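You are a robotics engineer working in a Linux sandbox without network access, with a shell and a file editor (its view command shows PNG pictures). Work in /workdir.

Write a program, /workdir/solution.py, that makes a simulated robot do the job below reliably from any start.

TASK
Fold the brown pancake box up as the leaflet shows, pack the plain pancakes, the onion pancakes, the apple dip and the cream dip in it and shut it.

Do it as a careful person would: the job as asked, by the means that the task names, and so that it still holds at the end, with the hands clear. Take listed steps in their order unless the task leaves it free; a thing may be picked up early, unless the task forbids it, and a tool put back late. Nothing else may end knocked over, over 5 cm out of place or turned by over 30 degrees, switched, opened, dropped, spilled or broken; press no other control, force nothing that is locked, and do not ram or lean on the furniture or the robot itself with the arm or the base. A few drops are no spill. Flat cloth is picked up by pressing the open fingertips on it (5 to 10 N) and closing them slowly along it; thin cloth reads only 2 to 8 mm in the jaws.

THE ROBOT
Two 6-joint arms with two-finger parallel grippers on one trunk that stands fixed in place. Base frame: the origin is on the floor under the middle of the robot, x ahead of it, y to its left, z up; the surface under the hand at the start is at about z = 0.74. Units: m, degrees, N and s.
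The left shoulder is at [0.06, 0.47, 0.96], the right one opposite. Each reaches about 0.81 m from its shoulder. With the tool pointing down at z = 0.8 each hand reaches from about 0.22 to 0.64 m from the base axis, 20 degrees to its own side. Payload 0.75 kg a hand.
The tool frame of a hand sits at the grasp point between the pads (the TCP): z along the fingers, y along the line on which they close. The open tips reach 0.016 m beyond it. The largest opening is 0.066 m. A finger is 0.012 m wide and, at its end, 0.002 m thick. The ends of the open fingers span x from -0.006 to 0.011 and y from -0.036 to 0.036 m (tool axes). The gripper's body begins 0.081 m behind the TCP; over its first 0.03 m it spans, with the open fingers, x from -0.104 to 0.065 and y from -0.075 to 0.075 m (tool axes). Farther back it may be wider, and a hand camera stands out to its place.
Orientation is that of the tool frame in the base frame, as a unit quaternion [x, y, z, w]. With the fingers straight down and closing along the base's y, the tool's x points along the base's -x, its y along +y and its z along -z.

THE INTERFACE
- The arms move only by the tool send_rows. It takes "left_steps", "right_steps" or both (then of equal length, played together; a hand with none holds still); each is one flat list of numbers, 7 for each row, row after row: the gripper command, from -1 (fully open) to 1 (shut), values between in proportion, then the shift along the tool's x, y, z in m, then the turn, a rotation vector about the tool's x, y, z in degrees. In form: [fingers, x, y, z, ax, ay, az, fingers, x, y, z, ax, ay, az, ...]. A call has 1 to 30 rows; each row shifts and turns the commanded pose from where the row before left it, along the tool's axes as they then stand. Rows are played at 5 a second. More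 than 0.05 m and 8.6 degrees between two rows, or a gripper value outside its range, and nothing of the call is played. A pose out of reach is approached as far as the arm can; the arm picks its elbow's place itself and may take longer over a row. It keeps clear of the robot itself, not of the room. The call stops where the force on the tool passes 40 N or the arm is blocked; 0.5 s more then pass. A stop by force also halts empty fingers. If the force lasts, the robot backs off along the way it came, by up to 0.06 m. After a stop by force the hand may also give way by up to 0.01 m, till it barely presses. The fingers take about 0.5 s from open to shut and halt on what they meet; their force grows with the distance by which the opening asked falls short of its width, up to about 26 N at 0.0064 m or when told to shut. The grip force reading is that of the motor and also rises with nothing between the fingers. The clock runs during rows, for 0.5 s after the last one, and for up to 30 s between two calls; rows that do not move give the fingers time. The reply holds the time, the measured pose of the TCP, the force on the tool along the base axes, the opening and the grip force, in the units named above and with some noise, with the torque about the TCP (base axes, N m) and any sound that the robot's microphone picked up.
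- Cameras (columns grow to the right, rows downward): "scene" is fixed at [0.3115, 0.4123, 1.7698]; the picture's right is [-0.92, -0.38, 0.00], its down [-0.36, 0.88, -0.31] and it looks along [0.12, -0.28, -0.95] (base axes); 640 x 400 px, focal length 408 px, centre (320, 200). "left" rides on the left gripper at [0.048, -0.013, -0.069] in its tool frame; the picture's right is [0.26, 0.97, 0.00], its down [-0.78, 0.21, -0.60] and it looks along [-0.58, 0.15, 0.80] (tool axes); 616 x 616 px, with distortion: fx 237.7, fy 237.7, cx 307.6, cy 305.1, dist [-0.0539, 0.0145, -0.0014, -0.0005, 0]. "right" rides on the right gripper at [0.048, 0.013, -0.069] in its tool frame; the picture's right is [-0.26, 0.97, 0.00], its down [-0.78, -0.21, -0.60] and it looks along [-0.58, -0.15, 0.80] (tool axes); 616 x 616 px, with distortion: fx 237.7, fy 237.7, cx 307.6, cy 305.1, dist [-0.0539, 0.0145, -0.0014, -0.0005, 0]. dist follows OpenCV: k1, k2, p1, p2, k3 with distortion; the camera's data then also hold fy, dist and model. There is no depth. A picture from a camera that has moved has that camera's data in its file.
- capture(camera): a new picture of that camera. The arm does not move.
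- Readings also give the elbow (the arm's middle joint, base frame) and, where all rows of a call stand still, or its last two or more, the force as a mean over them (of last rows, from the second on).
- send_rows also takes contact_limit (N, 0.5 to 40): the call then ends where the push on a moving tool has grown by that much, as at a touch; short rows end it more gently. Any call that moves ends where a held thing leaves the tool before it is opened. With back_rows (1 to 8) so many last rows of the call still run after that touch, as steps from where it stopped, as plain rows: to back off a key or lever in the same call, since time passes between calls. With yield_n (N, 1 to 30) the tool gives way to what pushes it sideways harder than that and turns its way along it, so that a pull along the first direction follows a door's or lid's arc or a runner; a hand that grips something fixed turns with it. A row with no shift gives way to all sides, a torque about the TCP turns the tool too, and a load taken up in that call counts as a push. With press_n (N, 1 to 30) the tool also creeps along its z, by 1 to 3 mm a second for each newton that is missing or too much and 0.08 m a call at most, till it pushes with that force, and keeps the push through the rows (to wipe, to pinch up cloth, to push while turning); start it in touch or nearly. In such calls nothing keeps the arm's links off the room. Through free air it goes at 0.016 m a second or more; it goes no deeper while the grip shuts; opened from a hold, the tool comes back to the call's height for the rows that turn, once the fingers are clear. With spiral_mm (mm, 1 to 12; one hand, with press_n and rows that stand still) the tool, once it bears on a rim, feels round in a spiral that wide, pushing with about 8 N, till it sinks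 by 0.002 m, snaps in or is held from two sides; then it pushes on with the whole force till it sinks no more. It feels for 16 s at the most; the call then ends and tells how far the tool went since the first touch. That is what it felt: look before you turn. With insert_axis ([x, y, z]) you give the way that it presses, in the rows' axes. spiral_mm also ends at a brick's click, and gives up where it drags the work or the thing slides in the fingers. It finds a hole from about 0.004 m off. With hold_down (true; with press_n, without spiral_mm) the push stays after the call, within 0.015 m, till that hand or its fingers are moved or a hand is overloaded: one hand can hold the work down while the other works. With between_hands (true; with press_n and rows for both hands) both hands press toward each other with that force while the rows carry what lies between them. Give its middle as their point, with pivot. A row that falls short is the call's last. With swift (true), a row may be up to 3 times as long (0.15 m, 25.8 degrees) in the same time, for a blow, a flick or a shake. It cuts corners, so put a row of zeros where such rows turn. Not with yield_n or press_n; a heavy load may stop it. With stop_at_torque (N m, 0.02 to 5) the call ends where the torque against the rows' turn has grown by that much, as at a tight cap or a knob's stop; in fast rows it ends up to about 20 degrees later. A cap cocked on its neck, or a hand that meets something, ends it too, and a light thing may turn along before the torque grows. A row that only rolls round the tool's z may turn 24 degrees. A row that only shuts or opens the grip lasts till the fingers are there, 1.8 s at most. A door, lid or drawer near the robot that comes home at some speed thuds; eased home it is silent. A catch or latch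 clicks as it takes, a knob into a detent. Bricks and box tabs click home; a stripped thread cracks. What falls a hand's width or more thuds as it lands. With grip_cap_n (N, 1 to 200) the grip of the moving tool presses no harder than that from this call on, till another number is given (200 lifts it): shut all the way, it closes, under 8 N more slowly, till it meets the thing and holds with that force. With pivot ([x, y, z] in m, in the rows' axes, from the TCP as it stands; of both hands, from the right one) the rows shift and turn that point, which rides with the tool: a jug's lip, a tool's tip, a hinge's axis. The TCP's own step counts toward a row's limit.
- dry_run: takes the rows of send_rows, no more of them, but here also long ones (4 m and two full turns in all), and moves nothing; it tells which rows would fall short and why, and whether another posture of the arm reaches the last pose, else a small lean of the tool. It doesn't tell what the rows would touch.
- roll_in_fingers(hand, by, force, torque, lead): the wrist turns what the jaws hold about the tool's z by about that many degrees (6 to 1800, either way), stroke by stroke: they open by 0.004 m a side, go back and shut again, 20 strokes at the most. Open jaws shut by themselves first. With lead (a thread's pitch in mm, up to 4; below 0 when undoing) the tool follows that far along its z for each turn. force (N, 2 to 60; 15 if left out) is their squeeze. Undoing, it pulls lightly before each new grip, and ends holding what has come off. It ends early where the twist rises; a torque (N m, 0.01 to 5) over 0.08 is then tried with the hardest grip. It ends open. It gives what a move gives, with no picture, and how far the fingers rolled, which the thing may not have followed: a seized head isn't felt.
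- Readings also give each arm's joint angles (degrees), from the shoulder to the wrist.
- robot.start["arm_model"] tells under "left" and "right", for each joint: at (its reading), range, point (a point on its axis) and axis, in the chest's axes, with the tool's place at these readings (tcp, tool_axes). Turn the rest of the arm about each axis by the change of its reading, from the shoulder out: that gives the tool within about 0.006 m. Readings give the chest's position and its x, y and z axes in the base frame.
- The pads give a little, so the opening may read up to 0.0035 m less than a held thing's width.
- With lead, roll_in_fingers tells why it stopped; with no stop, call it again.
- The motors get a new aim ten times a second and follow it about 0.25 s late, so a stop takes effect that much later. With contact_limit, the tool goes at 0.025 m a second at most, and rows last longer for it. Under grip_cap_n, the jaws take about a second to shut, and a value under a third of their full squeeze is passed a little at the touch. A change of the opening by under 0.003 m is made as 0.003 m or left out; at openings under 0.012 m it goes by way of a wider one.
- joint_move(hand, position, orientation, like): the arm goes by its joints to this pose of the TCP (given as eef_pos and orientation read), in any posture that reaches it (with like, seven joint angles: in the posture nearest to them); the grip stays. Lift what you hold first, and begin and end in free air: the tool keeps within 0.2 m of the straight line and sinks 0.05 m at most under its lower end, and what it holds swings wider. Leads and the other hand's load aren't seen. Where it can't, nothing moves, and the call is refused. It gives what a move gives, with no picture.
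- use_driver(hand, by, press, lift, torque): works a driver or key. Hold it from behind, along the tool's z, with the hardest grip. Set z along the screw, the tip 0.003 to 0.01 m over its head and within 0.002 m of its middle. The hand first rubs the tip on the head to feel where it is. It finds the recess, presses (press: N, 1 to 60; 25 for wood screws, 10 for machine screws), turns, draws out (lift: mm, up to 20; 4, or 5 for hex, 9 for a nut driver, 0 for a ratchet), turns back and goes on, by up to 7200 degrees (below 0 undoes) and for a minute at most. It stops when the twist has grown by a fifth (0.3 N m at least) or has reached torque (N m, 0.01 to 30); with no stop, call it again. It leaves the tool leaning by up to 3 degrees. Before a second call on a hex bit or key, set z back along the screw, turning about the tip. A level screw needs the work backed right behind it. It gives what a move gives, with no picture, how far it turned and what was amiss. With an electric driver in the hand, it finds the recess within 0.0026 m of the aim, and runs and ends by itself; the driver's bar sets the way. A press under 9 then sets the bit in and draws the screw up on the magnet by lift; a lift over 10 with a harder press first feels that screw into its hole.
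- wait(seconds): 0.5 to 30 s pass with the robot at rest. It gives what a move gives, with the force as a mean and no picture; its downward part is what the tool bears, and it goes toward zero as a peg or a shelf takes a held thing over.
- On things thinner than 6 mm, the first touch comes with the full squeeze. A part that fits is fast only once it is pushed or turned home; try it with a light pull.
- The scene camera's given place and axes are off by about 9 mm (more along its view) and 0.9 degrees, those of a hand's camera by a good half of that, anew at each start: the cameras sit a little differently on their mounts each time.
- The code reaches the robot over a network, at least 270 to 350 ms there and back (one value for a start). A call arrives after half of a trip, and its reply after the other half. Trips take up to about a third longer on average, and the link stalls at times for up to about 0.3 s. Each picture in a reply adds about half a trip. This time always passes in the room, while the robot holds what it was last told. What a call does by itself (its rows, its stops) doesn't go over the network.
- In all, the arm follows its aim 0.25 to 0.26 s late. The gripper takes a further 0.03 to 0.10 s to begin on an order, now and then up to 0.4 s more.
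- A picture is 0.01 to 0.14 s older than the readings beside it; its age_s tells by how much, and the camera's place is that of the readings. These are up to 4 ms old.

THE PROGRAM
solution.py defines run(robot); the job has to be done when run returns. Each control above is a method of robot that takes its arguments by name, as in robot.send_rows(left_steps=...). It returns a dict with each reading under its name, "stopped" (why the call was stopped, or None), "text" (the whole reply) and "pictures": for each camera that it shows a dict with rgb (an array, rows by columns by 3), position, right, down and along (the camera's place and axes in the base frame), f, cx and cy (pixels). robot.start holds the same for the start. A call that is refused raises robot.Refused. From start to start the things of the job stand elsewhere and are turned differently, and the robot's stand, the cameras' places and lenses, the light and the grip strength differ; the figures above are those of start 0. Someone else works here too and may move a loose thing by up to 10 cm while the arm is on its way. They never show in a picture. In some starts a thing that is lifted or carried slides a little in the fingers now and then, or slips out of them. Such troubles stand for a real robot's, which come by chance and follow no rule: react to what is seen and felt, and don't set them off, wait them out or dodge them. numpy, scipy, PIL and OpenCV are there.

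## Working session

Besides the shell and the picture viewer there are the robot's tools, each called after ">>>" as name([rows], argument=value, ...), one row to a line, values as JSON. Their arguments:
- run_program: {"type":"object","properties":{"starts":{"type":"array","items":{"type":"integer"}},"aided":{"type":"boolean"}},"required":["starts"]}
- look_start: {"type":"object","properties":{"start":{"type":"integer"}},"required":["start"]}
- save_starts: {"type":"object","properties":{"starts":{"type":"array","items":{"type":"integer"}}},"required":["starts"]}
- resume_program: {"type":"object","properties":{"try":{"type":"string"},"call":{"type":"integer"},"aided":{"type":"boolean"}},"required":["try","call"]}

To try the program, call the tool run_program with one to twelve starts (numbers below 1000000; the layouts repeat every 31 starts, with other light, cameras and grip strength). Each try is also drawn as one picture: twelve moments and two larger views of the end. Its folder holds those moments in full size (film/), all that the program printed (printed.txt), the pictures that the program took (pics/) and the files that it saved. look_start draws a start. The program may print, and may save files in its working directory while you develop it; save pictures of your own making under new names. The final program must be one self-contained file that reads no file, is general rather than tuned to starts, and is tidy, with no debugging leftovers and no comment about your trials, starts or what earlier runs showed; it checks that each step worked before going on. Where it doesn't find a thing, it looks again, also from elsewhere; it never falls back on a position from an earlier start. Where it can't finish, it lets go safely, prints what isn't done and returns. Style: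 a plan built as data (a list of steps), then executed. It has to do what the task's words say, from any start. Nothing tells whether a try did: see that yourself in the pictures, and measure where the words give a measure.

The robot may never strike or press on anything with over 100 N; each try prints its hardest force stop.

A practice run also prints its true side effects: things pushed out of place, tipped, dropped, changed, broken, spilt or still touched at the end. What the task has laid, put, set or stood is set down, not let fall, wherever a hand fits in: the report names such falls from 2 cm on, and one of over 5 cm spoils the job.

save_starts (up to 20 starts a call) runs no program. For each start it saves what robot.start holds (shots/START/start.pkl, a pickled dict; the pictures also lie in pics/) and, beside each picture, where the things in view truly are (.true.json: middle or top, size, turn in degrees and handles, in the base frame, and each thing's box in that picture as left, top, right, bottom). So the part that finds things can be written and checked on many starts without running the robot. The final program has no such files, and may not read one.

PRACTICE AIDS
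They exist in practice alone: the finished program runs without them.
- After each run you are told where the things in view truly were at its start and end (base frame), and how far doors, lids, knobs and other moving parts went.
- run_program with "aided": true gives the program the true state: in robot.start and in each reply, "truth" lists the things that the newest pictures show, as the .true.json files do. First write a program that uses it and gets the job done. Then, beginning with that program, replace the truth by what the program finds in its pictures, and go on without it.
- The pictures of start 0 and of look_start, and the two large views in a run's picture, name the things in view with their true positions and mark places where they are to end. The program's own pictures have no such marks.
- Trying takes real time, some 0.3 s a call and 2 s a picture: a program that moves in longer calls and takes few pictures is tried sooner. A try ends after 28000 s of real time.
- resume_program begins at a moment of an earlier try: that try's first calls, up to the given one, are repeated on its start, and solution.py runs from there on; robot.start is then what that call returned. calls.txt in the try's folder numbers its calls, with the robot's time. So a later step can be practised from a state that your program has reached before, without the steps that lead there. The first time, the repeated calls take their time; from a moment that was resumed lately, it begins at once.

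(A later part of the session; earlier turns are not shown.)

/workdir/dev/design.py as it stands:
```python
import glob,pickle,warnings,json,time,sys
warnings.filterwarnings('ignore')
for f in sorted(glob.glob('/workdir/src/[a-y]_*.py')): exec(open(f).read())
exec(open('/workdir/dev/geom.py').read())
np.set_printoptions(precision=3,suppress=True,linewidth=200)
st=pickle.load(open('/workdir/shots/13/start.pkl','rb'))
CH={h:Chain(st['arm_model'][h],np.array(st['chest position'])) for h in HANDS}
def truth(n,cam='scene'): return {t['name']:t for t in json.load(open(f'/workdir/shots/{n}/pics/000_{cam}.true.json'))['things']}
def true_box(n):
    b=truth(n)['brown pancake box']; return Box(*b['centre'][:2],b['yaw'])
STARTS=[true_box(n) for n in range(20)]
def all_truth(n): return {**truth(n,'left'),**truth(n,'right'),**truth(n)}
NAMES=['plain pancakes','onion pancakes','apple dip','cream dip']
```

```bash
cd /workdir && grep -h -E "over l|bent l|== [567]|fit .*wall" runs/057*/printed.txt runs/058*/printed.txt | cut -c1-200 | head -60; echo; cut -c1-190 runs/059*/printed.txt | head -230
```

```text
#95 over l(57,-32,37) e(1.6,-4.2,1.7) F(-5,-10,6) op44.1 | d(-1,-6,0) bw=54 fw=136
#109 over l(-82,33,44) e(-3.9,3.9,5.5) F(-1,7,6) op0.0 | d(-1,-6,0) bw=136 rbe=-2
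== 5 crease the front wall #91 t=239 d(-1,-6,0) bw~54 fw~62 lbe=8
#95 over l(56,-33,37) e(1.1,-4.8,1.3) F(-7,-11,6) op44.3 | d(-1,-6,0) bw=54 fw=136
#96 bent l(56,-25,27) e(1.1,-3.0,0.2) F(-5,-14,30) op43.5 | d(-1,-6,0) bw=54 fw=150 lfe=-28 rfe=-28
  fit [-0.1 -0.4 -0.1] [0.3 0.2 0.1] 239 clash 0.00 front wall 86+-0 left front ear -13+-0 back wall 53+-0
#106 over l(56,-30,36) e(0.6,-2.3,0.4) F(-5,-8,5) op44.1 | d(-1,-6,0) bw=54 fw=138 lfe=-13 rfe=-13
#107 bent l(54,-24,22) e(-0.6,-4.0,-0.2) F(-6,-14,30) op43.7 | d(-1,-6,0) bw=54 fw=155 lfe=-48 rfe=-48
  fit [-0.1  0.  -0.1] [0.3 0.2 0.1] 237 clash 0.02 front wall 91+-0 left front ear -26+-0 back wall 54+-1
== 6 lift the left inner wall #114 t=316 d(-1,-5,0) bw~54 fw~90 lbe=8 lfe=-26 rfe=-26
  fit [ 0.8 -0.1  0.2] [0.7 0.2 0.2] 74 clash 0.00 front wall 91+-1 back wall 57+-4
  fit [-1.   2.8 -0.2] [0.3 0.2 0.1] 230 clash 0.02 left inner 21+-1 front wall 92+-0 back wall 53+-0
== 7 crease the back wall #127 t=350 d(-2,-5,0) bw~54 fw~90 lbe=8 lfe=-26 liw=22 rfe=-26
#131 over l(-82,35,42) e(-4.5,5.5,4.0) F(-1,9,6) op0.0 | d(-2,-5,0) fw~90 bw=137 rbe=-2 rfe=-26
#132 bent l(-83,27,32) e(-4.6,3.1,0.0) F(-1,9,29) op0.0 | d(-2,-5,0) fw~90 bw=149 lbe=-28 lfe=-26 rbe=-28
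  fit [-5.1  0.4  1.4] [0.4 0.1 0.1] 214 clash 0.01 back wall 83+-0 left back ear -7+-0 front wall 93+-0
#142 over l(-81,32,41) e(-2.6,2.5,3.0) F(-2,4,7) op0.0 | d(-1,-5,-0) fw~90 bw=139 lbe=-7 rbe=-13 rfe=-26
#143 bent l(-81,22,25) e(-2.6,2.0,0.1) F(1,11,26) op0.0 | d(-1,-5,-0) fw~90 bw=158 lbe=-59 lfe=-26 l=-5 rfe=-26
  fit [-3.5  0.5  0.7] [0.3 0.1 0.1] 249 clash 0.00 back wall 93+-0 left back ear -33+-0 front wall 84+-0

== 9 swing in the left front ear #157 t=454 d(-2,-6,0) bw~84 fw~82 lbe=84 lfe=-26 liw=22 rbe=-33 rfe=-26
#159 behind l(-118,-111,33) e(-1.3,-2.1,0.4) F(-1,1,4) op0.0 | d(-2,-6,0) bw~84 fw=82 lbe=84 lfe=-26 liw=22 rbe=-33 rfe=-26
#162 swung l(-57,-49,19) e(-2.4,0.1,-1.1) F(-2,10,-6) op0.0 | d(-2,-6,0) bw=84 fw=83 lbe=84 lfe=162 rbe=-33 rfe=-26
#163 eased l(-120,-26,21) e(-2.1,-1.4,-1.9) F(-1,9,-8) op0.0 | d(-2,-6,0) bw~84 fw=82 lbe=84 lfe=90 liw=22 rbe=-33 rfe=-26
  fit [0.5 0.3 0.1] [0.3 0.2 0.1] 228 clash 0.00 front wall 84+-0 back wall 84+-0
#168 looked l(-201,-22,120) e(-1.5,-1.6,0.0) F(4,-8,2) op65.9 | d(-1,-6,0) bw~84 fw~83 lbe=84 lfe=90 liw=22 rbe=-33 rfe=-26
== 10 square the left back ear #168 t=485 d(-1,-6,0) bw~84 fw~83 lbe=84 lfe=90 liw=22 rbe=-33 rfe=-26
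#172 nipped l(-100,17,28) e(0.1,-1.8,-2.2) F(-1,-6,3) op1.7 | d(-1,-6,0) fw~83 bw=84 lbe=90 lfe=90 liw=22 rfe=-26
== 11 square the left front ear #175 t=506 d(-1,-6,0) bw~84 fw~83 lbe=84 lfe=90 liw=22 rbe=-33 rfe=-26
#178 nipped l(-102,-22,30) e(-1.5,-2.2,-0.1) F(2,-3,4) op1.9 | d(-1,-6,0) bw~84 fw=82 lbe=84 lfe=88 liw=22 rbe=-33 rfe=-26
== 12 stand the long walls upright #181 t=517 d(-1,-6,0) bw~84 fw~83 lbe=84 lfe=88 liw=22 rbe=-33 rfe=-26
#183 behind l(54,-102,59) e(-1.1,-2.0,0.2) F(-3,-3,3) op43.9 | d(-1,-6,0) bw=84 fw=82 lfe=88 rbe=-33 rfe=-26
#184 bent l(53,-70,49) e(-2.4,-3.3,-1.7) F(0,0,-2) op43.9 | d(-1,-6,0) bw=84 fw=89 lbe=84 lfe=88 rbe=-33 rfe=-26
#186 eased l(55,-83,60) e(-0.3,2.0,-1.2) F(8,7,-5) op43.9 | d(-1,-6,0) bw=84 fw=89 lfe=88 rbe=-33 rfe=-26
#191 behind l(-136,127,130) e(-1.1,-1.0,-1.9) F(-4,17,-6) op0.0 | d(-1,-6,0) bw~84 fw~89 lbe=84 liw=22 rbe=-33 rfe=-26
#192 bent l(-136,80,143) e(-0.8,0.5,-1.3) F(-3,14,-5) op0.0 | d(-1,-6,0) bw~89 fw~89 lbe=84 liw=22 rbe=-33 rfe=-26
#194 eased l(-137,110,135) e(-2.0,-3.3,-2.2) F(3,-13,2) op0.0 | d(-1,-6,0) bw~89 fw~89 lbe=84 liw=22 rbe=-33 rfe=-26
  fit [-0.3 -0.4  0. ] [0.3 0.1 0.1] 211 clash 0.02 front wall 90+-0 back wall 89+-0
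#199 looked l(-199,-22,120) e(1.5,-2.6,-0.4) F(4,-8,2) op65.9 | d(-2,-6,0) bw~89 fw~89 lbe=84 lfe=88 liw=22 rbe=-33 rfe=-26
== 13 raise the left outer wall #199 t=559 d(-2,-6,0) bw~89 fw~89 lbe=84 lfe=88 liw=22 rbe=-33 rfe=-26
#203 raised l(-102,-21,107) e(-6.3,-1.0,-0.2) F(-3,2,6) op0.0 | d(0,-6,0) tilt9 bw~88 fw~90 lbe=89 lfe=89 liw=23 low=83 lwt=2 rbe=-33 rfe=-26 row=6 rwt=2
#204 over l(-66,-21,78) e(-3.3,-0.5,1.3) F(-2,-5,8) op0.0 | d(-2,-5,0) bw~88 fw=89 lbe=92 lfe=93 liw=66 low=90 lwt=15 rfe=-26
#205 ironed l(-62,-21,73) e(-2.3,-0.6,1.1) F(1,-2,29) op0.0 | d(-2,-5,0) bw~88 fw=89 lbe=90 lfe=90 liw=33 low=89 lwt=82 rfe=-26
#206 off l(-121,-23,98) e(-0.9,-3.2,-1.7) F(3,-1,-9) op0.0 | d(-2,-5,0) bw~88 fw~89 lbe=86 lfe=90 liw=33 low=50 lwt=42 rbe=-33 rfe=-26
== 14 roll the left inner wall down #206 t=587 d(-2,-5,0) bw~88 fw~89 lbe=86 lfe=90 liw=33 low=50 lwt=42 rbe=-33 rfe=-26
#209 rolled l(-66,-22,30) e(0.3,-2.4,0.7) F(-4,-6,4) op45.2 | d(-2,-5,0) bw=87 fw=89 lbe=89 lfe=89 liw=60 low=88 lwt=82 rfe=-26
#210 low l(-76,-23,20) e(0.7,-2.5,0.8) F(-2,-5,3) op41.4 | d(-2,-5,0) bw=87 fw=89 lbe=90 lfe=90 liw=64 low=89 lwt=93 rfe=-26
#211 STOP stopped in row 4 (left hand): the held thing left the tool; the commanded pose is now the measured one
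#213 closed l(-92,-21,24) e(3.3,-1.0,-0.6) F(-2,-8,4) op20.7 | d(-1,-4,-1) bw~87 fw=89 lbe=90 lfe=90 liw=106 low=90 lwt=69 rbe=-33 rfe=-26
#214 squeezed l(-94,-20,25) e(0.8,0.2,-0.2) F(-3,-6,6) op16.0 | d(-2,-3,-1) bw~87 fw=89 lbe=90 lfe=90 liw=111 low=90 lwt=69 rfe=-26
#216 STOP stopped in row 5 (left hand): the held thing left the tool; the commanded pose is now the measured one
#218 seated l(-101,-18,17) e(-1.3,1.5,0.3) F(-1,2,6) op9.5 | d(-2,-3,-1) bw~87 fw=89 lbe=90 lfe=90 liw=103 low=90 lwt=78 rbe=-33 rfe=-26
#220 off l(-101,-32,114) e(-1.5,-1.2,-0.9) F(-1,-0,-7) op40.5 | d(-2,-3,-1) bw~87 fw~89 lbe=90 lfe=90 liw=102 low=90 lwt=77 rbe=-33 rfe=-26
== 15 press the left tabs home #220 t=618 d(-2,-3,-1) bw~87 fw~89 lbe=90 lfe=90 liw=102 low=90 lwt=77 rbe=-33 rfe=-26
#224 NOTE heard: click, click
#224 pressed l(-97,-15,66) e(0.9,0.4,1.9) F(1,2,37) op44.5 | d(-2,-3,-1) bw~88 fw=89 lbe=90 lfe=90 liw=90 low=90 lwt=90 rfe=-26
== 16 turn the box round #226 t=632 d(-2,-3,-1) bw~88 fw~89 lfe=90 liw=90 low=90 lwt=90 rbe=-33 rfe=-26
  fit [ 3.5  2.3 -1.5] [0.2 0.1 0.1] 151 clash 0.03
#234 looked l(-197,-31,121) e(-0.0,-2.6,0.6) F(4,-8,1) op65.9 | d(-0,-7,1) bw=88 fw=89 lbe=90 lfe=90 liw=90 low=90 lwt=90
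#237 gripped l(-100,-20,35) e(-0.1,-0.1,-1.1) F(-0,-2,3) op8.4 | d(-1,-5,1) bw=88 fw=89 lbe=90 lfe=90 liw=91 low=90 lwt=90 rfe=-26
#240 carried l(-101,-18,43) e(-1.4,2.3,1.1) F(13,12,1) op8.4 | d(0,-11,0) tilt1 bw=88 fw=89 lbe=90 lfe=90 liw=91 low=90 lwt=90
#243 down l(-98,-28,94) e(1.8,2.1,-1.5) F(-1,-0,-6) op30.4 | d(-0,-10,0) bw=88 fw=89 lbe=90 lfe=90 liw=91 low=90 lwt=89
  fit [-3.3 -0.8  0.5] [0.2 0.2 0.1] 233 clash 0.00 left back ear -33+-0 left front ear -26+-0
#249 looked l(-201,-25,120) e(-1.2,0.2,-0.2) F(1,-2,3) op65.9 | d(-1,-7,-0) bw=88 fw=89 rbe=-33 rfe=-26
== 17 hold the box #249 t=688 d(-1,-7,-0) bw=88 fw=89 rbe=-33 rfe=-26
#252 hold r(86,-10,60) e(-0.3,1.0,-2.8) F(8,10,24) op0.0 | d(-1,-7,-0) bw=88 fw=89 lbe=90 lfe=90 liw=86 low=90 lwt=95
== 18 lift the right inner wall #252 t=698 d(-1,-7,-0) bw=88 fw=89 lbe=90 lfe=90 liw=86 low=90 lwt=95
  fit [ 0.4 -0.3 -0.1] [0.5 0.2 0.2] 44 clash 0.00
#257 pinched l(-240,-31,-0) e(-2.2,1.3,-0.1) F(-4,3,20) op65.5 | d(-4,-7,-0) bw~88 fw=89 lbe=90 lfe=90 liw=86 low=90 lwt=95 rfe=-26
#258 raised l(-217,-31,52) e(-3.3,1.1,0.9) F(-7,6,19) op60.4 | d(-4,-7,-0) bw~88 fw=89 lbe=90 lfe=90 liw=86 low=90 lwt=95 rfe=-26 riw=51
#259 eased l(-236,-31,30) e(-4.1,1.2,1.0) F(-0,-4,11) op60.4 | d(-4,-7,-0) bw~88 fw=89 lbe=90 lfe=90 liw=86 low=90 lwt=95 rfe=-26 riw=27
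#261 off l(-224,-32,106) e(-0.4,0.2,-1.4) F(0,-0,-7) op65.9 | d(-4,-7,-0) bw~88 fw=89 lbe=90 lfe=90 liw=86 low=90 lwt=95 rfe=-26 riw=23
  fit [-0.5  2.9  0.1] [0.2 0.2 0.1] 218 clash 0.00 left inner 23+-1
#265 looked l(-197,-21,121) e(0.1,-0.6,0.7) F(0,-1,4) op65.9 | d(-1,-7,-0) bw=88 fw=89 lbe=90 lfe=90 liw=86 low=90 lwt=95 riw=23
== 19 swing in the right back ear #265 t=731 d(-1,-7,-0) bw=88 fw=89 lbe=90 lfe=90 liw=86 low=90 lwt=95 riw=23
#267 behind l(-114,111,37) e(-1.9,3.3,0.9) F(-3,5,5) op0.0 | d(1,-4,-0) bw~88 fw=89 lbe=90 lfe=90 liw=86 low=90 lwt=94 rbe=-29
#270 swung l(-56,46,17) e(-0.9,-0.6,-0.6) F(-4,7,4) op0.0 | d(1,-4,-0) bw=89 fw=89 lbe=90 lfe=90 liw=86 low=90 lwt=94 rbe=164
#271 eased l(-117,22,18) e(1.5,-0.0,0.3) F(2,-8,-7) op0.0 | d(1,-4,-0) bw~89 fw~89 lbe=90 lfe=90 liw=86 low=90 lwt=94 rbe=91 rfe=-26 riw=23
== 20 swing in the right front ear #272 t=759 d(1,-4,-0) bw~89 fw=89 lbe=90 lfe=90 liw=86 low=90 lwt=94 rbe=91 riw=23
#274 behind l(-117,-106,37) e(-0.3,0.4,1.1) F(-3,8,4) op0.0 | d(1,-4,-0) bw=89 fw=89 lbe=90 lfe=90 liw=86 low=90 lwt=94 rfe=-26
#277 swung l(-55,-45,17) e(0.2,2.0,-0.2) F(-4,7,4) op0.0 | d(1,-4,-0) bw~89 fw=89 lbe=90 lfe=90 liw=86 low=90 lwt=94 rbe=91 rfe=157
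#278 eased l(-117,-20,19) e(1.1,1.8,0.9) F(-1,3,-4) op0.0 | d(1,-4,-0) bw~89 fw~89 lbe=90 lfe=90 liw=86 low=90 lwt=94 rbe=91 rfe=86 riw=23
  fit [ 3.1 -2.2 -0.3] [0.2 0.2 0.1] 212 clash 0.00
#283 looked l(-203,-16,120) e(-0.7,0.6,0.3) F(0,-2,3) op65.9 | d(-1,-7,-0) bw=89 fw=89 lbe=90 lfe=90 liw=86 low=90 lwt=94 riw=23
== 21 square the right back ear #283 t=790 d(-1,-7,-0) bw=89 fw=89 lbe=90 lfe=90 liw=86 low=90 lwt=94 riw=23
#286 nipped l(-99,20,30) e(1.0,1.3,-0.1) F(-3,2,4) op1.7 | d(-1,-7,-0) bw~90 fw~89 lbe=90 lfe=90 liw=86 low=90 lwt=94 rbe=91 rfe=86
== 22 square the right front ear #289 t=805 d(-1,-7,-0) bw~90 fw=89 lbe=90 lfe=90 liw=86 low=90 lwt=94 rfe=86 riw=23
#292 nipped l(-99,-19,30) e(1.1,0.7,0.4) F(2,-3,6) op1.7 | d(-1,-7,-0) bw~90 fw~89 lbe=90 lfe=90 liw=86 low=90 lwt=94 rbe=91 rfe=91 riw=23
== 23 raise the right outer wall #295 t=816 d(-1,-7,-0) bw=90 fw=89 lbe=90 lfe=90 liw=86 low=90 lwt=94 rfe=86 riw=23
#299 raised l(-97,-20,107) e(-1.0,0.0,-0.1) F(-3,7,5) op0.0 | d(-1,-7,-0) bw~90 fw~89 lbe=90 lfe=90 liw=86 low=90 lwt=94 rfe=88 riw=44 row=73 rwt=10
#300 over l(-63,-20,80) e(0.0,-0.3,2.9) F(-3,3,8) op0.0 | d(-1,-7,-0) bw~90 fw=89 lbe=90 lfe=90 liw=86 low=90 lwt=94 rbe=91 rfe=90 riw=66 row=90 rwt=14
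#301 ironed l(-59,-19,74) e(1.1,0.5,1.9) F(1,4,24) op0.0 | d(-1,-7,-0) bw~90 fw=89 lbe=90 lfe=90 liw=86 low=90 lwt=95 rbe=91 rfe=90 riw=34 row=90 rwt=77
#302 off l(-118,-19,100) e(1.8,0.7,0.4) F(2,-9,-8) op0.0 | d(-1,-7,-0) bw~90 fw~89 lbe=90 lfe=90 liw=86 low=90 lwt=94 rbe=91 rfe=87 riw=34 row=50 rwt=41
== 24 roll the right inner wall down #302 t=840 d(-1,-7,-0) bw~90 fw~89 lbe=90 lfe=90 liw=86 low=90 lwt=94 rbe=91 rfe=87 riw=34 row=50 rwt=41
#305 rolled l(-65,-19,30) e(0.9,1.0,0.6) F(-7,8,4) op45.2 | d(-1,-7,-0) bw~90 fw=89 lbe=90 lfe=90 liw=86 low=90 lwt=94 rbe=91 rfe=90 riw=59 row=88 rwt=82
#306 low l(-75,-17,20) e(2.1,2.9,0.8) F(-5,8,4) op39.5 | d(-1,-7,-0) bw~90 fw=89 lbe=90 lfe=90 liw=86 low=90 lwt=94 rbe=90 rfe=90 riw=64 row=89 rwt=93
#307 STOP stopped in row 4 (left hand): the held thing left the tool; the commanded pose is now the measured one
#309 closed l(-93,-19,26) e(2.5,0.9,1.1) F(2,-1,4) op22.2 | d(-1,-6,-1) bw~90 fw~89 lbe=90 lfe=90 liw=86 low=90 lwt=94 rbe=90 rfe=90 riw=106 row=90 rwt=70
#310 squeezed l(-92,-19,26) e(3.4,1.3,1.3) F(-3,7,6) op15.6 | d(-0,-6,-0) bw~90 fw~89 lbe=90 lfe=90 liw=86 low=90 lwt=94 rbe=90 rfe=90 riw=113 row=90 rwt=67
#312 STOP stopped in row 4 (left hand): the held thing left the tool; the commanded pose is now the measured one
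#314 seated l(-99,-20,16) e(0.6,0.5,-0.8) F(0,-0,6) op9.5 | d(-1,-6,-1) bw~90 fw~89 lbe=90 lfe=90 liw=86 low=90 lwt=94 rbe=90 rfe=90 riw=103 row=90 rwt=77
#316 off l(-102,-28,112) e(-1.6,2.6,-3.4) F(1,-0,-6) op39.5 | d(-0,-6,-1) bw~90 fw~89 lbe=90 lfe=90 liw=86 low=90 lwt=94 rfe=90 riw=102 row=90 rwt=77
== 25 press the right tabs home #316 t=871 d(-0,-6,-1) bw~90 fw~89 lbe=90 lfe=90 liw=86 low=90 lwt=94 rfe=90 riw=102 row=90 rwt=77
#320 NOTE heard: click, click
#320 pressed l(-96,-16,66) e(2.1,-1.2,2.0) F(0,0,34) op43.3 | d(-0,-7,-1) bw~90 fw~89 lbe=90 lfe=90 liw=86 low=90 lwt=94 rbe=90 rfe=90 riw=90 row=90 rwt=90
== 26 turn the box back #322 t=885 d(-0,-7,-1) bw=90 fw=89 lbe=90 lfe=90 liw=86 low=90 lwt=94 rwt=90
  fit [ 0.5 -0.6 -0.2] [0.2 0.2 0.2] 135 clash 0.00
#330 looked l(-201,-19,121) e(-0.3,-0.5,0.8) F(1,-2,2) op65.5 | d(-1,-7,-1) bw=90 fw=89 rbe=90 rfe=90 riw=89 row=90 rwt=90
#333 gripped l(-100,-21,35) e(0.0,-0.5,-1.5) F(1,-5,5) op8.4 | d(-1,-7,-1) bw=90 fw=89 lfe=90 liw=86 rbe=90 rfe=90 riw=90 row=90 rwt=90
#336 carried l(-100,-21,42) e(-0.3,-0.6,0.3) F(-12,9,-6) op8.4 | d(-1,-9,0) tilt1 bw=90 fw=89 lfe=90 liw=86 rbe=90 rfe=90 riw=90 row=90 rwt=90
#339 down l(-100,-31,94) e(0.2,-1.0,-0.8) F(0,1,-6) op30.4 | d(-2,-9,0) bw=90 fw=89 lwt=94 rbe=90 rfe=90 riw=90 row=90 rwt=89
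  fit [-2.7  1.3  0. ] [0.2 0.2 0.1] 128 clash 0.00
#345 looked l(-199,-18,121) e(-0.5,-1.2,1.3) F(1,1,3) op65.9 | d(-1,-6,-0) bw=90 fw=89 lbe=90 lfe=90 liw=86 low=90 lwt=94 rwt=89
== 27 fetch the plain pancakes #345 t=942 d(-1,-6,-0) bw=90 fw=89 lbe=90 lfe=90 liw=86 low=90 lwt=94 rwt=89
tubs {'plain pancakes': array([ 0.42, -0.05,  0.74]), 'onion pancakes': array([ 0.46, -0.17,  0.74]), 'apple dip': array([ 0.49, -0.08,  0.74]), 'cream dip': array([ 0.38, -0.14,  0.74])}
spot plain pancakes 90 [ 0.42 -0.05  0.74] 2
spot plain pancakes 40 [ 0.42 -0.05  0.74] 0
#353 around r(254,-18,22) e(-0.5,-0.0,0.0) F(10,-8,4) op65.5 | d(-1,-6,-0) fw~89 lfe=90 liw=86 low=90 lwt=94 rfe=90 riw=90 row=90 rwt=89
#354 gripped r(254,-16,22) e(-0.8,2.5,0.2) F(4,-4,2) op48.8 | d(-1,-6,-0) fw~89 lfe=90 liw=86 low=90 lwt=94 rfe=90 riw=90 row=90 rwt=89
#356 above r(77,-137,58) e(0.6,0.6,-1.8) F(20,-8,1) op47.3 | d(-1,-6,-0) fw=89 lfe=90 liw=86 low=90 lwt=94 rfe=90 riw=90 row=90 rwt=89
#358 down r(76,-138,18) e(-0.5,-0.3,1.4) F(15,-6,6) op47.3 | d(-1,-6,-0) fw=89 lfe=90 liw=86 low=90 lwt=94 rfe=90 riw=90 row=90 rwt=89
#360 off r(99,-149,103) e(-0.8,-0.6,-0.2) F(-19,8,-3) op61.4 | d(-1,-6,-0) bw~90 fw=89 lbe=90 lfe=90 liw=86 low=90 lwt=94 rfe=90 riw=90 rwt=89
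== 28 pack the plain pancakes #361 t=976 d(-1,-6,-0) bw=90 fw=89 lbe=90 lfe=90 liw=86 low=90 lwt=94
spot plain pancakes 90 [0.28 0.12 0.74] 1
spot plain pancakes 40 [0.28 0.12 0.74] 0
#368 around l(79,-138,19) e(1.3,0.9,1.3) F(3,-0,3) op65.9 | d(-1,-6,-0) bw=90 fw=89 lfe=90 liw=86 low=90 rbe=90 rfe=90 riw=90 row=90 rwt=89
#369 gripped l(78,-138,18) e(0.1,1.1,-0.2) F(1,-1,5) op47.9 | d(-1,-6,-0) bw=90 fw=89 lfe=90 liw=86 low=90 rbe=90 rfe=90 riw=90 row=90 rwt=89
#371 above l(-36,35,93) e(-1.2,-0.4,1.5) F(8,8,-6) op47.1 | d(-1,-6,-0) bw=90 fw=89 lbe=90 lfe=90 liw=86 low=90 lwt=94
#373 down l(-36,34,21) e(-1.2,-0.8,0.8) F(-6,-6,8) op47.1 | d(-1,-6,-0) bw=90 fw=89 lbe=90 lfe=90 liw=86 low=90 lwt=94 rbe=90 riw=90
#375 off l(-34,-4,102) e(0.9,-0.8,0.2) F(7,7,-6) op61.2 | d(-1,-6,-0) bw=90 fw=89 lbe=90 lfe=90 liw=86 low=90 lwt=94 rwt=89
in box {'plain pancakes': array([-36.79,  32.67])}
== 29 fetch the onion pancakes #377 t=1012 d(-1,-6,-0) bw=90 fw=89 lbe=90 lfe=90 liw=86 low=90 lwt=94
spot onion pancakes 90 [ 0.46 -0.17  0.74] 1
spot onion pancakes 40 [ 0.46 -0.17  0.74] 1
#383 around r(378,14,21) e(0.5,-0.1,-0.6) F(5,-7,4) op65.9 | d(-1,-6,-0) bw~90 fw=89 lbe=90 lfe=90 liw=86 low=90 lwt=94
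#384 gripped r(377,16,22) e(-0.1,1.5,-0.4) F(4,-3,4) op49.0 | d(-1,-6,-0) bw~90 fw=89 lbe=90 lfe=90 liw=86 low=90 lwt=94
#386 above r(77,-139,58) e(0.6,-1.2,-1.8) F(21,-10,1) op48.8 | d(-1,-6,-0) fw=89 lfe=90 liw=86 low=90 lwt=94 rfe=90 riw=90 row=90 rwt=89
#388 down r(77,-140,17) e(-0.2,-1.6,0.0) F(16,-7,7) op48.8 | d(-1,-6,-0) fw=89 lfe=90 liw=86 low=90 lwt=94 rfe=90 riw=90 row=90 rwt=89
#390 off r(94,-148,102) e(-3.0,-1.0,-2.7) F(-22,10,-4) op61.9 | d(-1,-6,-0) fw=89 lfe=90 liw=86 low=90 lwt=94 rfe=90 riw=90 row=90 rwt=89
== 30 pack the onion pancakes #391 t=1044 d(-1,-6,-0) bw=90 fw=89 lbe=90 lfe=90 liw=86 low=90 lwt=94
spot onion pancakes 90 [0.28 0.12 0.74] 2
spot onion pancakes 40 [0.28 0.12 0.74] 1
#397 around l(76,-140,19) e(0.1,-0.6,0.5) F(2,1,4) op65.9 | d(-1,-6,-0) bw=90 fw=89 lfe=90 liw=86 low=90 rbe=90 rfe=90 riw=90 row=90 rwt=89
#398 gripped l(75,-139,17) e(-0.8,-0.1,-0.7) F(2,1,3) op48.6 | d(-1,-6,-0) bw=90 fw=89 lfe=90 liw=86 low=90 rbe=90 rfe=90 riw=90 row=90 rwt=89
#400 above l(35,36,92) e(-0.5,1.4,-0.2) F(6,4,-4) op48.6 | d(-1,-6,-0) bw=90 fw=89 rbe=90 rfe=90 riw=90 row=90 rwt=89
#402 down l(34,35,20) e(-0.8,-0.1,0.3) F(-1,-2,4) op48.6 | d(-1,-6,-0) bw=90 fw=89 lbe=90 liw=86 rbe=90 rfe=90 riw=90 row=90 rwt=89
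#404 off l(36,-1,102) e(1.5,1.7,0.9) F(9,8,-7) op61.7 | d(-1,-6,-0) bw=90 fw=89 lwt=94 rbe=90 rfe=90 riw=90 row=90 rwt=89
in box {'plain pancakes': array([-35.79,  32.6 ]), 'onion pancakes': array([34.46, 33.66])}
== 31 fetch the apple dip #406 t=1075 d(-1,-6,-0) bw=90 fw=89 lbe=90 lfe=90 liw=86 low=90 lwt=94
spot apple dip 90 [ 0.49 -0.08  0.74] 0
spot apple dip 40 [ 0.49 -0.08  0.74] 0
#412 around r(288,58,22) e(-1.2,0.1,-0.3) F(9,-9,4) op65.9 | d(-1,-6,-0) bw~90 fw=89 lbe=90 lfe=90 liw=86 low=90 lwt=94 rbe=90
#413 gripped r(287,59,22) e(-2.3,1.2,0.0) F(7,-8,3) op51.7 | d(-1,-6,-0) bw~90 fw=89 lbe=90 lfe=90 liw=86 low=90 lwt=94 rbe=90
#415 above r(77,-137,59) e(0.3,0.8,-1.2) F(19,-8,2) op51.7 | d(-1,-6,-0) fw=89 lfe=90 liw=86 low=90 lwt=94 rfe=90 riw=90 row=90 rwt=89
#417 down r(77,-138,18) e(0.2,-0.3,1.2) F(-2,1,5) op51.7 | d(-1,-6,-0) fw=89 lfe=90 liw=86 low=90 lwt=94 rfe=90 riw=90 row=90 rwt=89
#419 off r(100,-150,101) e(-2.6,-0.5,-1.6) F(-18,8,-4) op61.7 | d(-1,-6,-0) fw=89 lfe=90 liw=86 low=90 lwt=94 rfe=90 riw=90 row=90 rwt=89
== 32 pack the apple dip #420 t=1106 d(-1,-6,-0) bw=90 fw=89 lbe=90 lfe=90 liw=86 low=90 lwt=94
spot apple dip 90 [0.28 0.12 0.74] 2
spot apple dip 40 [0.28 0.12 0.74] 1
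#426 around l(81,-139,19) e(1.2,0.4,0.8) F(2,0,3) op65.7 | d(-1,-6,-0) bw=90 fw=89 lfe=90 liw=86 low=90 lwt=94 rbe=90 rfe=90 riw=90 row=90 rwt=89
#427 gripped l(80,-139,18) e(0.6,0.4,0.1) F(1,1,6) op50.7 | d(-1,-6,-0) bw=90 fw=89 lfe=90 liw=86 low=90 lwt=94 rbe=90 rfe=90 riw=90 row=90 rwt=89
#429 above l(-34,-27,92) e(1.2,1.5,-0.2) F(2,2,-4) op50.7 | d(-1,-6,-0) bw=90 fw=89 lbe=90 lfe=90 liw=86 low=90 lwt=94 riw=90 rwt=89
#431 down l(-36,-27,21) e(-0.7,1.5,0.9) F(1,-1,4) op50.7 | d(-1,-6,-0) bw=90 fw=89 lbe=90 lfe=90 liw=86 low=90 lwt=94 rfe=90 riw=90 row=90 rwt=89
#433 off l(-36,-29,109) e(-0.5,0.1,-0.9) F(-0,-1,-8) op61.7 | d(-1,-6,-0) bw=90 fw=89 lbe=90 lfe=90 liw=86 low=90 lwt=94 rwt=89
in box {'plain pancakes': array([-35.79,  32.6 ]), 'onion pancakes': array([33.46, 33.73]), 'apple dip': array([-36.03, -27.53])}
== 33 fetch the cream dip #435 t=1136 d(-1,-6,-0) bw=90 fw=89 lbe=90 lfe=90 liw=86 low=90 lwt=94
spot cream dip 90 [ 0.38 -0.14  0.74] 0
spot cream dip 40 [ 0.38 -0.14  0.74] 0
#441 around r(339,-60,22) e(-1.8,-2.8,-0.2) F(6,-7,4) op65.7 | d(-1,-6,-0) bw~90 fw=89 lbe=90 lfe=90 liw=86 low=90 lwt=94
#442 gripped r(338,-58,22) e(-3.1,-0.6,0.1) F(2,-2,5) op51.7 | d(-1,-6,-0) bw~90 fw=89 lbe=90 lfe=90 liw=86 low=90 lwt=94
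#444 above r(76,-140,59) e(-0.8,-2.0,-0.9) F(22,-8,2) op51.5 | d(-1,-6,-0) fw=89 lfe=90 liw=86 low=90 lwt=94 rfe=90 riw=90 row=90 rwt=89
#446 down r(74,-140,19) e(-2.9,-2.3,1.8) F(8,-5,8) op51.7 | d(-1,-6,-0) fw=89 lfe=90 liw=86 low=90 lwt=94 rfe=90 riw=90 row=90 rwt=89
#448 off r(93,-148,105) e(-3.4,-1.5,0.3) F(-21,10,-4) op61.6 | d(-1,-6,-0) fw=89 lfe=90 liw=86 low=90 lwt=94 rfe=90 riw=90 row=90 rwt=89
== 34 pack the cream dip #449 t=1166 d(-1,-6,-0) bw=90 fw=89 lbe=90 lfe=90 liw=86 low=90 lwt=94
spot cream dip 90 [0.28 0.12 0.74] 4
spot cream dip 40 [0.28 0.12 0.74] 0
#455 around l(75,-140,19) e(0.7,0.5,1.2) F(1,0,4) op65.7 | d(-1,-6,-0) bw=90 fw=89 lfe=90 liw=86 low=90 rbe=90 rfe=90 riw=90 row=90 rwt=89
#456 gripped l(75,-140,19) e(0.6,0.4,1.0) F(0,1,6) op51.5 | d(-1,-6,-0) bw=90 fw=89 lfe=90 liw=86 low=90 rbe=90 rfe=90 riw=90 row=90 rwt=89
#458 above l(35,-29,94) e(0.3,-0.3,1.6) F(-8,-8,-0) op51.3 | d(-1,-6,-0) bw=90 fw=89 lwt=94 rbe=90 rfe=90 riw=90 row=90 rwt=89
#460 down l(36,-28,22) e(1.2,0.9,1.6) F(3,2,7) op51.5 | d(-1,-6,-0) bw=90 fw=89 lfe=90 liw=86 low=90 rbe=90 rfe=90 riw=90 row=90 rwt=89
#462 off l(34,-29,111) e(-1.5,0.1,1.4) F(-0,1,-6) op61.4 | d(-1,-6,-0) bw=90 fw=89 lwt=94 rbe=90 rfe=90 riw=90 row=90 rwt=89
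in box {'plain pancakes': array([-34.86,  31.54]), 'onion pancakes': array([34.46, 33.66]), 'apple dip': array([-36.03, -27.53]), 'cream dip': array([ 36.07, -28.61])}
== 35 look at the box #464 t=1197 d(-1,-6,-0) bw=90 fw=89 lbe=90 lfe=90 liw=86 low=90 lwt=94
  fit [-0.1 -0.2 -0. ] [0.2 0.2 0.1] 142 clash 0.00
#469 looked l(-200,-19,124) e(-0.1,1.4,3.6) F(1,3,4) op65.9 | d(-1,-6,-0) bw=90 fw=89 lbe=90 lfe=90 liw=86 low=90 lwt=94
== 36 hold the box #469 t=1209 d(-1,-6,-0) bw=90 fw=89 lbe=90 lfe=90 liw=86 low=90 lwt=94
#472 hold r(84,-10,60) e(-2.0,1.4,-3.1) F(-4,3,19) op0.0 | d(-1,-6,-0) bw=90 fw=89 lwt=94 rbe=90 rfe=90 riw=86 row=90 rwt=93
== 37 bend the lid's end flap #472 t=1218 d(-1,-6,-0) bw=90 fw=89 lwt=94 rbe=90 rfe=90 riw=86 row=90 rwt=93
#475 gripped l(-63,70,232) e(-1.3,-0.9,2.5) F(-1,2,5) op1.7 | d(-1,-6,-0) bw~90 fw=90 rbe=90 rfe=90 riw=84 row=90 rwt=95
#477 bent l(-64,45,181) e(-1.7,-0.3,-0.3) F(-3,-6,7) op1.9 | d(0,-6,-0) bw~89 fw=90 rbe=90 rfe=90 riw=84 row=90 rwt=95 tf=123
#478 eased l(-63,41,208) e(-1.3,0.7,1.1) F(-0,-3,-2) op1.7 | d(0,-6,-0) bw~89 fw=90 rbe=90 rfe=90 riw=84 row=90 rwt=95 tf=75
#480 off l(-108,5,219) e(0.4,1.2,2.0) F(3,7,-6) op23.8 | d(0,-6,-0) bw=89 fw=90 rbe=90 rfe=90 riw=84 row=90 rwt=95 tf=65
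== 38 bend the lid's left wing #480 t=1239 d(0,-6,-0) bw=89 fw=90 rbe=90 rfe=90 riw=84 row=90 rwt=95 tf=65
#482 behind l(-126,90,116) e(1.6,2.6,2.7) F(-1,2,5) op49.8 | d(0,-6,-0) bw~89 fw~89 lbe=90 low=90 lwt=94 rbe=90 rfe=90 riw=84 row=90 rwt=95
#483 swung 15 l(-129,51,112) e(2.5,-2.8,-0.3) F(-2,8,-7) op50.3 | d(0,-6,-0) bw~91 fw~89 lbe=90 llw=18 low=90 lwt=94 rbe=90 rfe=90 riw=84 row=90 rwt=95
#484 swung 30 l(-125,42,111) e(2.6,-3.4,-0.7) F(-5,9,-9) op50.2 | d(0,-7,-0) bw~91 fw~89 lbe=90 liw=86 llw=32 low=90 lwt=94 rbe=90 rfe=90 riw=84 row=90 rwt=95
#485 swung 50 l(-116,33,111) e(2.8,-3.4,-0.5) F(-4,10,-10) op50.2 | d(0,-7,-0) bw~91 fw~89 lbe=90 liw=86 llw=52 low=90 lwt=94 rbe=90 rfe=90 riw=84 row=90 rwt=95
#486 swung 90 l(-89,27,115) e(5.3,-3.5,1.6) F(-3,3,-9) op50.0 | d(0,-7,-0) bw~91 fw~89 lfe=90 liw=86 llw=98 low=90 lwt=94 rbe=90 rfe=90 riw=84 row=90 rwt=95
#487 swung 130 l(-67,44,120) e(1.0,1.6,3.8) F(-3,-6,2) op49.8 | d(0,-7,-0) bw~89 fw~89 lbe=90 liw=86 llw=134 low=90 lwt=94 rbe=90 rfe=90 riw=84 row=90 rwt=95
#488 swung 166 l(-57,68,118) e(-2.2,3.1,3.1) F(-2,-9,5) op49.6 | d(0,-7,-0) bw~88 fw~89 lbe=90 liw=86 llw=166 lwt=94 l=-7 rbe=90 rfe=90 riw=84 row=90 rwt=95
#489 eased l(-101,32,115) e(1.2,0.6,1.5) F(1,-6,5) op49.8 | d(0,-7,-0) bw~89 fw~89 lbe=90 liw=86 llw=88 low=90 lwt=94 rbe=90 rfe=90 riw=84 row=90 rwt=95
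== 39 change hands #490 t=1268 d(0,-7,-0) bw=89 fw=90 llw=88 lwt=94 rbe=90 rfe=90 riw=84 row=90 rwt=95
  fit [-0.2 -0.3  0.3] [0.2 0.1 0.2] 187 clash 0.00
#497 looked l(199,-15,121) e(-1.0,4.0,0.8) F(-1,3,3) op65.7 | d(-0,-7,-0) bw=89 fw=90 lbe=90 lfe=90 liw=86 llw=88 low=90 lwt=94 tf=64
== 40 hold the box #497 t=1281 d(-0,-7,-0) bw=89 fw=90 lbe=90 lfe=90 liw=86 llw=88 low=90 lwt=94 tf=64
#500 hold l(86,-9,62) e(0.2,1.6,-0.5) F(-3,1,19) op0.0 | d(-0,-7,-0) bw=89 fw=90 lbe=90 lfe=90 liw=86 llw=88 low=90 lwt=94 tf=64
== 41 bend the lid's right wing #500 t=1288 d(-0,-7,-0) bw=89 fw=90 lbe=90 lfe=90 liw=86 llw=88 low=90 lwt=94 tf=64
#502 behind r(-125,85,111) e(2.4,-3.2,-2.7) F(-9,-10,4) op49.8 | d(-0,-7,-0) bw~89 fw~89 lbe=90 lfe=90 liw=86 llw=88 low=90 lwt=95 rbe=90 row=90 rwt=95
#503 swung 15 r(-125,48,108) e(6.1,-6.4,-4.4) F(7,15,-9) op50.3 | d(-1,-11,-2) bw~91 fw~89 lbe=90 lfe=90 liw=86 llw=88 low=90 lwt=95 rbe=90 rlw=13 row=90 rwt=95
#504 swung 30 r(-122,40,108) e(5.6,-5.4,-2.9) F(5,14,-9) op50.3 | d(-0,-15,-4) bw~91 fw~89 lbe=90 lfe=90 liw=86 llw=88 low=90 lwt=95 rbe=90 rlw=12 row=90 rwt=95
#505 swung 50 r(-117,37,110) e(2.1,-0.1,-1.4) F(0,7,-7) op50.3 | d(-1,-18,-5) bw~91 fw~89 lbe=90 lfe=90 liw=86 llw=88 low=90 lwt=95 rbe=90 rlw=10 row=90 rwt=95
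#506 swung 90 r(-95,36,114) e(-0.7,5.7,0.5) F(-13,-6,4) op50.3 | d(-1,-21,-7) bw~91 fw~89 lbe=90 lfe=90 liw=86 llw=88 low=90 lwt=95 rbe=90 rlw=3 row=90 rwt=95
#507 swung 130 r(-78,57,118) e(-9.5,13.9,1.9) F(-15,-10,6) op49.8 | d(-2,-20,-6) bw~91 fw~89 lbe=90 lfe=90 liw=85 llw=88 low=90 lwt=95 l=2 rbe=90 rlw=2 rwt=95
#508 swung 166 r(-77,96,114) e(-22.8,30.9,-0.0) F(-13,-9,8) op49.8 | d(-4,-16,-4) bw~89 fw~89 lbe=90 lfe=90 liw=85 llw=88 low=90 lwt=95 l=-3 rbe=90 rlw=-6 rwt=95
#509 eased r(-102,35,113) e(0.5,3.6,-0.3) F(12,10,-7) op50.0 | d(-4,-23,-8) bw~91 fw~89 lbe=90 lfe=90 liw=85 llw=88 low=90 lwt=95 rbe=90 rlw=2 row=90 rwt=95
== 42 change hands #510 t=1319 d(-4,-24,-8) bw~91 fw=90 lbe=90 lfe=90 liw=85 llw=88 low=90 lwt=95 row=90 rwt=95
  fit [-17.3   1.   -8. ] [0.2 0.2 0.2] 144 clash 0.02
#517 looked l(-196,-28,124) e(-0.8,2.3,3.7) F(0,0,3) op65.9 | d(-0,-7,-0) bw=91 fw=90 lbe=90 lfe=90 liw=85 llw=88 low=90 lwt=95 tf=64
== 43 hold the box #517 t=1332 d(-0,-7,-0) bw=91 fw=90 lbe=90 lfe=90 liw=85 llw=88 low=90 lwt=95 tf=64
#520 hold r(98,-15,62) e(-3.2,0.4,-3.7) F(5,-3,23) op0.0 | d(-0,-7,-0) bw=91 fw=90 llw=88 lwt=95 rbe=90 rfe=90 riw=84 row=90 rwt=95
== 44 lower the lid #520 t=1340 d(-0,-7,-0) bw=91 fw=90 llw=88 lwt=95 rbe=90 rfe=90 riw=84 row=90 rwt=95
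#522 behind l(-18,94,177) e(1.6,1.4,4.3) F(1,1,4) op0.0 | d(-0,-7,-0) bw~91 fw=90 llw=88 rbe=90 rfe=90 riw=84 row=90 rwt=95 tf=64
#523 broken l(-18,31,169) e(1.5,-1.0,0.9) F(7,14,1) op0.0 | d(-0,-7,-0) bw~91 fw=90 llw=88 l=20 rbe=90 rfe=90 riw=84 row=90 rwt=95 tf=64
#524 lowered l(-19,-6,148) e(0.8,6.0,9.4) F(5,13,6) op0.0 | d(-0,-8,-0) bw~91 fw=90 llw=88 l=42 rbe=90 rfe=90 riw=84 rlw=-35 row=90 rwt=95 tf=64
#525 far l(-20,-29,112) e(0.4,2.2,2.6) F(1,4,7) op0.0 | d(-0,-8,-0) bw~91 fw=90 llw=88 l=64 rbe=90 rfe=90 riw=84 rlw=-50 row=90 rwt=95 tf=64
#526 eased l(-20,14,161) e(0.4,-0.6,0.7) F(-6,-9,-2) op0.0 | d(-0,-8,-0) bw~91 fw=90 llw=88 l=56 rbe=90 rfe=90 riw=84 rlw=-41 row=90 rwt=95 tf=64
== 45 shut the lid #527 t=1368 d(-0,-8,-0) bw=91 fw=90 l=56 rbe=90 rfe=90 riw=84 rlw=-41 row=90 rwt=95 tf=64
#529 astride l(-19,-3,133) e(1.1,0.2,0.8) F(7,12,-2) op54.5 | d(-0,-8,-0) bw~91 fw~89 llw=88 lwt=94 l=56 rbe=90 rfe=90 riw=84 rlw=-41 row=90 rwt=95 tf=64
#530 astride l(-18,-9,129) e(1.6,-1.4,2.0) F(5,5,2) op49.0 | d(-0,-8,-0) bw~91 fw=90 llw=88 l=59 rbe=90 rfe=90 riw=84 rlw=-45 row=90 rwt=95 tf=83
#531 astride l(-18,-16,122) e(2.0,-3.9,0.6) F(5,3,2) op44.3 | d(-0,-8,-0) bw~88 fw=90 llw=88 l=68 rbe=90 rfe=90 riw=84 rlw=-50 row=90 rwt=95 tf=98
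#532 astride l(-18,-22,110) e(2.4,-2.9,-0.0) F(2,-3,8) op44.1 | d(-0,-8,-0) bw~88 fw=90 llw=89 l=75 rbe=90 rfe=90 riw=84 rlw=-57 row=90 rwt=95 tf=99
#533 astride l(-17,-26,102) e(3.2,-2.3,1.2) F(-2,-6,4) op41.2 | d(-0,-8,-0) bw~88 fw=90 llw=89 l=75 rbe=90 rfe=90 riw=84 rlw=-56 row=90 rwt=95 tf=99
#534 astride l(-18,-28,91) e(1.8,-0.9,0.4) F(-3,-5,3) op41.4 | d(-0,-8,-0) bw~89 fw=90 llw=89 l=77 rbe=90 rfe=90 riw=84 rlw=-60 row=90 rwt=95 tf=98
#535 freed l(-21,-26,85) e(-0.8,2.3,1.3) F(-4,-3,4) op65.9 | d(-0,-8,-0) bw~91 fw=90 llw=89 l=78 rbe=90 rfe=90 riw=84 rlw=-62 row=90 rwt=95 tf=98
#536 down l(-21,-29,67) e(-1.3,1.0,-1.2) F(0,0,7) op65.7 | d(-0,-8,-0) bw~91 fw=90 lfe=90 l=89 rbe=90 rfe=90 riw=84 rlw=-69 row=90 rwt=95 tf=91
#537 pushed l(-21,-29,66) e(-1.3,0.8,-2.3) F(-1,-1,11) op65.9 | d(-0,-8,-0) bw~91 fw=90 lfe=90 l=89 rbe=90 rfe=90 riw=84 rlw=-69 row=90 rwt=95 tf=90
#538 off l(-20,-35,118) e(0.3,-0.1,-0.3) F(-0,0,-7) op65.5 | d(-0,-8,-0) bw~91 fw=90 lwt=94 l=89 rbe=90 rfe=90 riw=84 rlw=-69 row=90 rwt=95 tf=91
== 46 let go #538 t=1389 d(-0,-8,-0) bw~91 fw=90 lwt=94 l=89 rbe=90 rfe=90 riw=84 rlw=-69 row=90 rwt=95 tf=91
  fit [-2.2 15.1 -1.2] [0.1 0.2 0.1] 345 clash 0.00 lid 84+-0
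#544 looked l(-184,-20,120) e(1.0,0.7,0.2) F(-1,3,3) op65.5 | d(-1,-4,-0) fw~89 lfe=90 liw=85 llw=89 low=90 lwt=94 rfe=90 riw=84 rlw=-38 row=90 rwt=95
TROUBLE the lid stands at 84 degrees
== end  #544 t=1402 d(-1,-4,-0) fw~89 lfe=90 liw=85 llw=89 low=90 lwt=94 rfe=90 riw=84 rlw=-38 row=90 rwt=95
```

```bash
cd /workdir && cat dev/load.py dev/stubs.py; cat dev/t_loc.py | head -40; nproc; ls runs | tail -12
```

```text
exec(open('/workdir/dev/design.py').read())
STATE=None; exec(open('/workdir/dev/harness.py').read()); np.set_printoptions(precision=3)
def rundir(r): return glob.glob(f'/workdir/runs/{r}*')[0]
def load(r,m='end'):
    d=rundir(r); return unplain(pickle.load(open(d+'/marks.pkl','rb'))[m][1],None),pickle.load(open(d+'/log.pkl','rb'))
def views(job,log,h):
    out=[]; a=getattr(job,h)
    for i,(n,kw,r) in enumerate(log):
        if h+'_eef_pos' in r: a.read(r); last=r
        if n=='capture' and kw['camera']==h:
            class R_:
                def capture(camera): return r
            a.robot=R_; v=a.look(); v.raw=r['pictures'][h]['rgb']; v.opening=a.opening; v.truth=last.get('truth'); v.call=i; out.append(v)
    return out
Finder.locate=lambda *a,**k: True
def search(v,box,*a): return box,1
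def _found(s): s.calibrated=True
PLAN[0].action=_found
Arm.look=lambda s: None
_req=require
def require(c,why):
    if not c and not re.search('slipped|missed|stands at|click',why): raise Trouble(why)
def find_tubs(v,near,half):
    if half==200:
        T=all_truth(NOW); return {k:np.array([*T[k]['centre'][:2],0.744]) for k in NAMES if k in T}
    if half==100: return {k:J.box.at(*PLACES[k],CARD) for k in NAMES}
    return {k:near for k in NAMES}
exec(open('/workdir/dev/load.py').read())
def tname(n): return {'tuck':'tuck flap'}.get(n,n).replace('outer','outer wall').replace('inner','inner wall').replace('rim','wall top').replace('wing','lid wing')
def truth_at(log,i,prev={}):
    T=dict(prev)
    for n,kw,r in log[:i+1]:
        S={t['name'].replace('brown pancake box','').strip() or 'box':t for t in r.get('truth',[])}
        T.update(S)
        for w in ('back','front'):
            for e in (f'left {w} ear',f'right {w} ear'):
                if e in S and f'{w} wall' not in S:
                    a=np.array(S[e]['axis'])@turn(UP,T['box']['yaw']); a=a*np.sign(a[2]+1e-9); T[f'{w} wall']={'now':np.degrees(np.arctan2(a[2],a[1]*(1 if w=='back' else -1)))}
    b=T['box']; return Box(*b['centre'][:2],b['yaw'],{n:T.get(tname(n),{}).get('now',0.0) for n in PANELS})
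def overlay(v,box,name,reach=6):
    im=cv2.resize(np.clip(v.rgb,0,255).astype(np.uint8)[...,::-1],None,fx=1.5,fy=1.5); e=Edges(v,box,reach); nm,_,px,_=silhouette(v,box)
    for p in px: cv2.circle(im,tuple(np.round((p+.5)*1.5-.5).astype(int)),1,(255,0,0),-1)
    for p,m in zip(e.pixels,e.misfit(box)): cv2.circle(im,tuple(np.round((p+.5)*1.5-.5).astype(int)),1,(0,255,0) if abs(m)<1.5 else (0,0,255),-1)
    cv2.imwrite(name,im)
def fit(vs,old,panels,spread=8,fs=6):
    def model(x): return old.but({p:old.folds[p]+a for p,a in zip(panels,x[3:])},x=old.x+x[0]*MM,y=old.y+x[1]*MM,yaw=old.yaw+x[2])
    x,doubt,good=fit_outline(vs,model,[spread,spread,spread/2]+[fs]*len(panels),(30,20,12,6,3)); return model(x),doubt,good
if __name__=='__main__':
  for run in sys.argv[1:]:
    job,log=load(run)
    for v in views(job,log,'left'):
        T=truth_at(log,v.call); B=T.shifted(-4.4,-8)
        for panels in ([],[p for p in PANELS if abs(T.folds[p])>4]):
            b,doubt,good=fit([v],B,panels)
            print(run,v.call,'d',b.local(T.at(0,0))[:2].round(1),round(T.yaw-b.yaw,1),'doubt',doubt[:3].round(2),len(good),{''.join(w[0] for w in p.split()):round(b.folds[p]-T.folds[p]) for p in panels})
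        overlay(v,b,f'/tmp/o_{run}_{v.call}.png')
2
049_start13
050_start13
051_start13
052_start13
053_start13
054_start2
055_start2
056_start2
057_start2
058_start2
059_start2
060_start9
```

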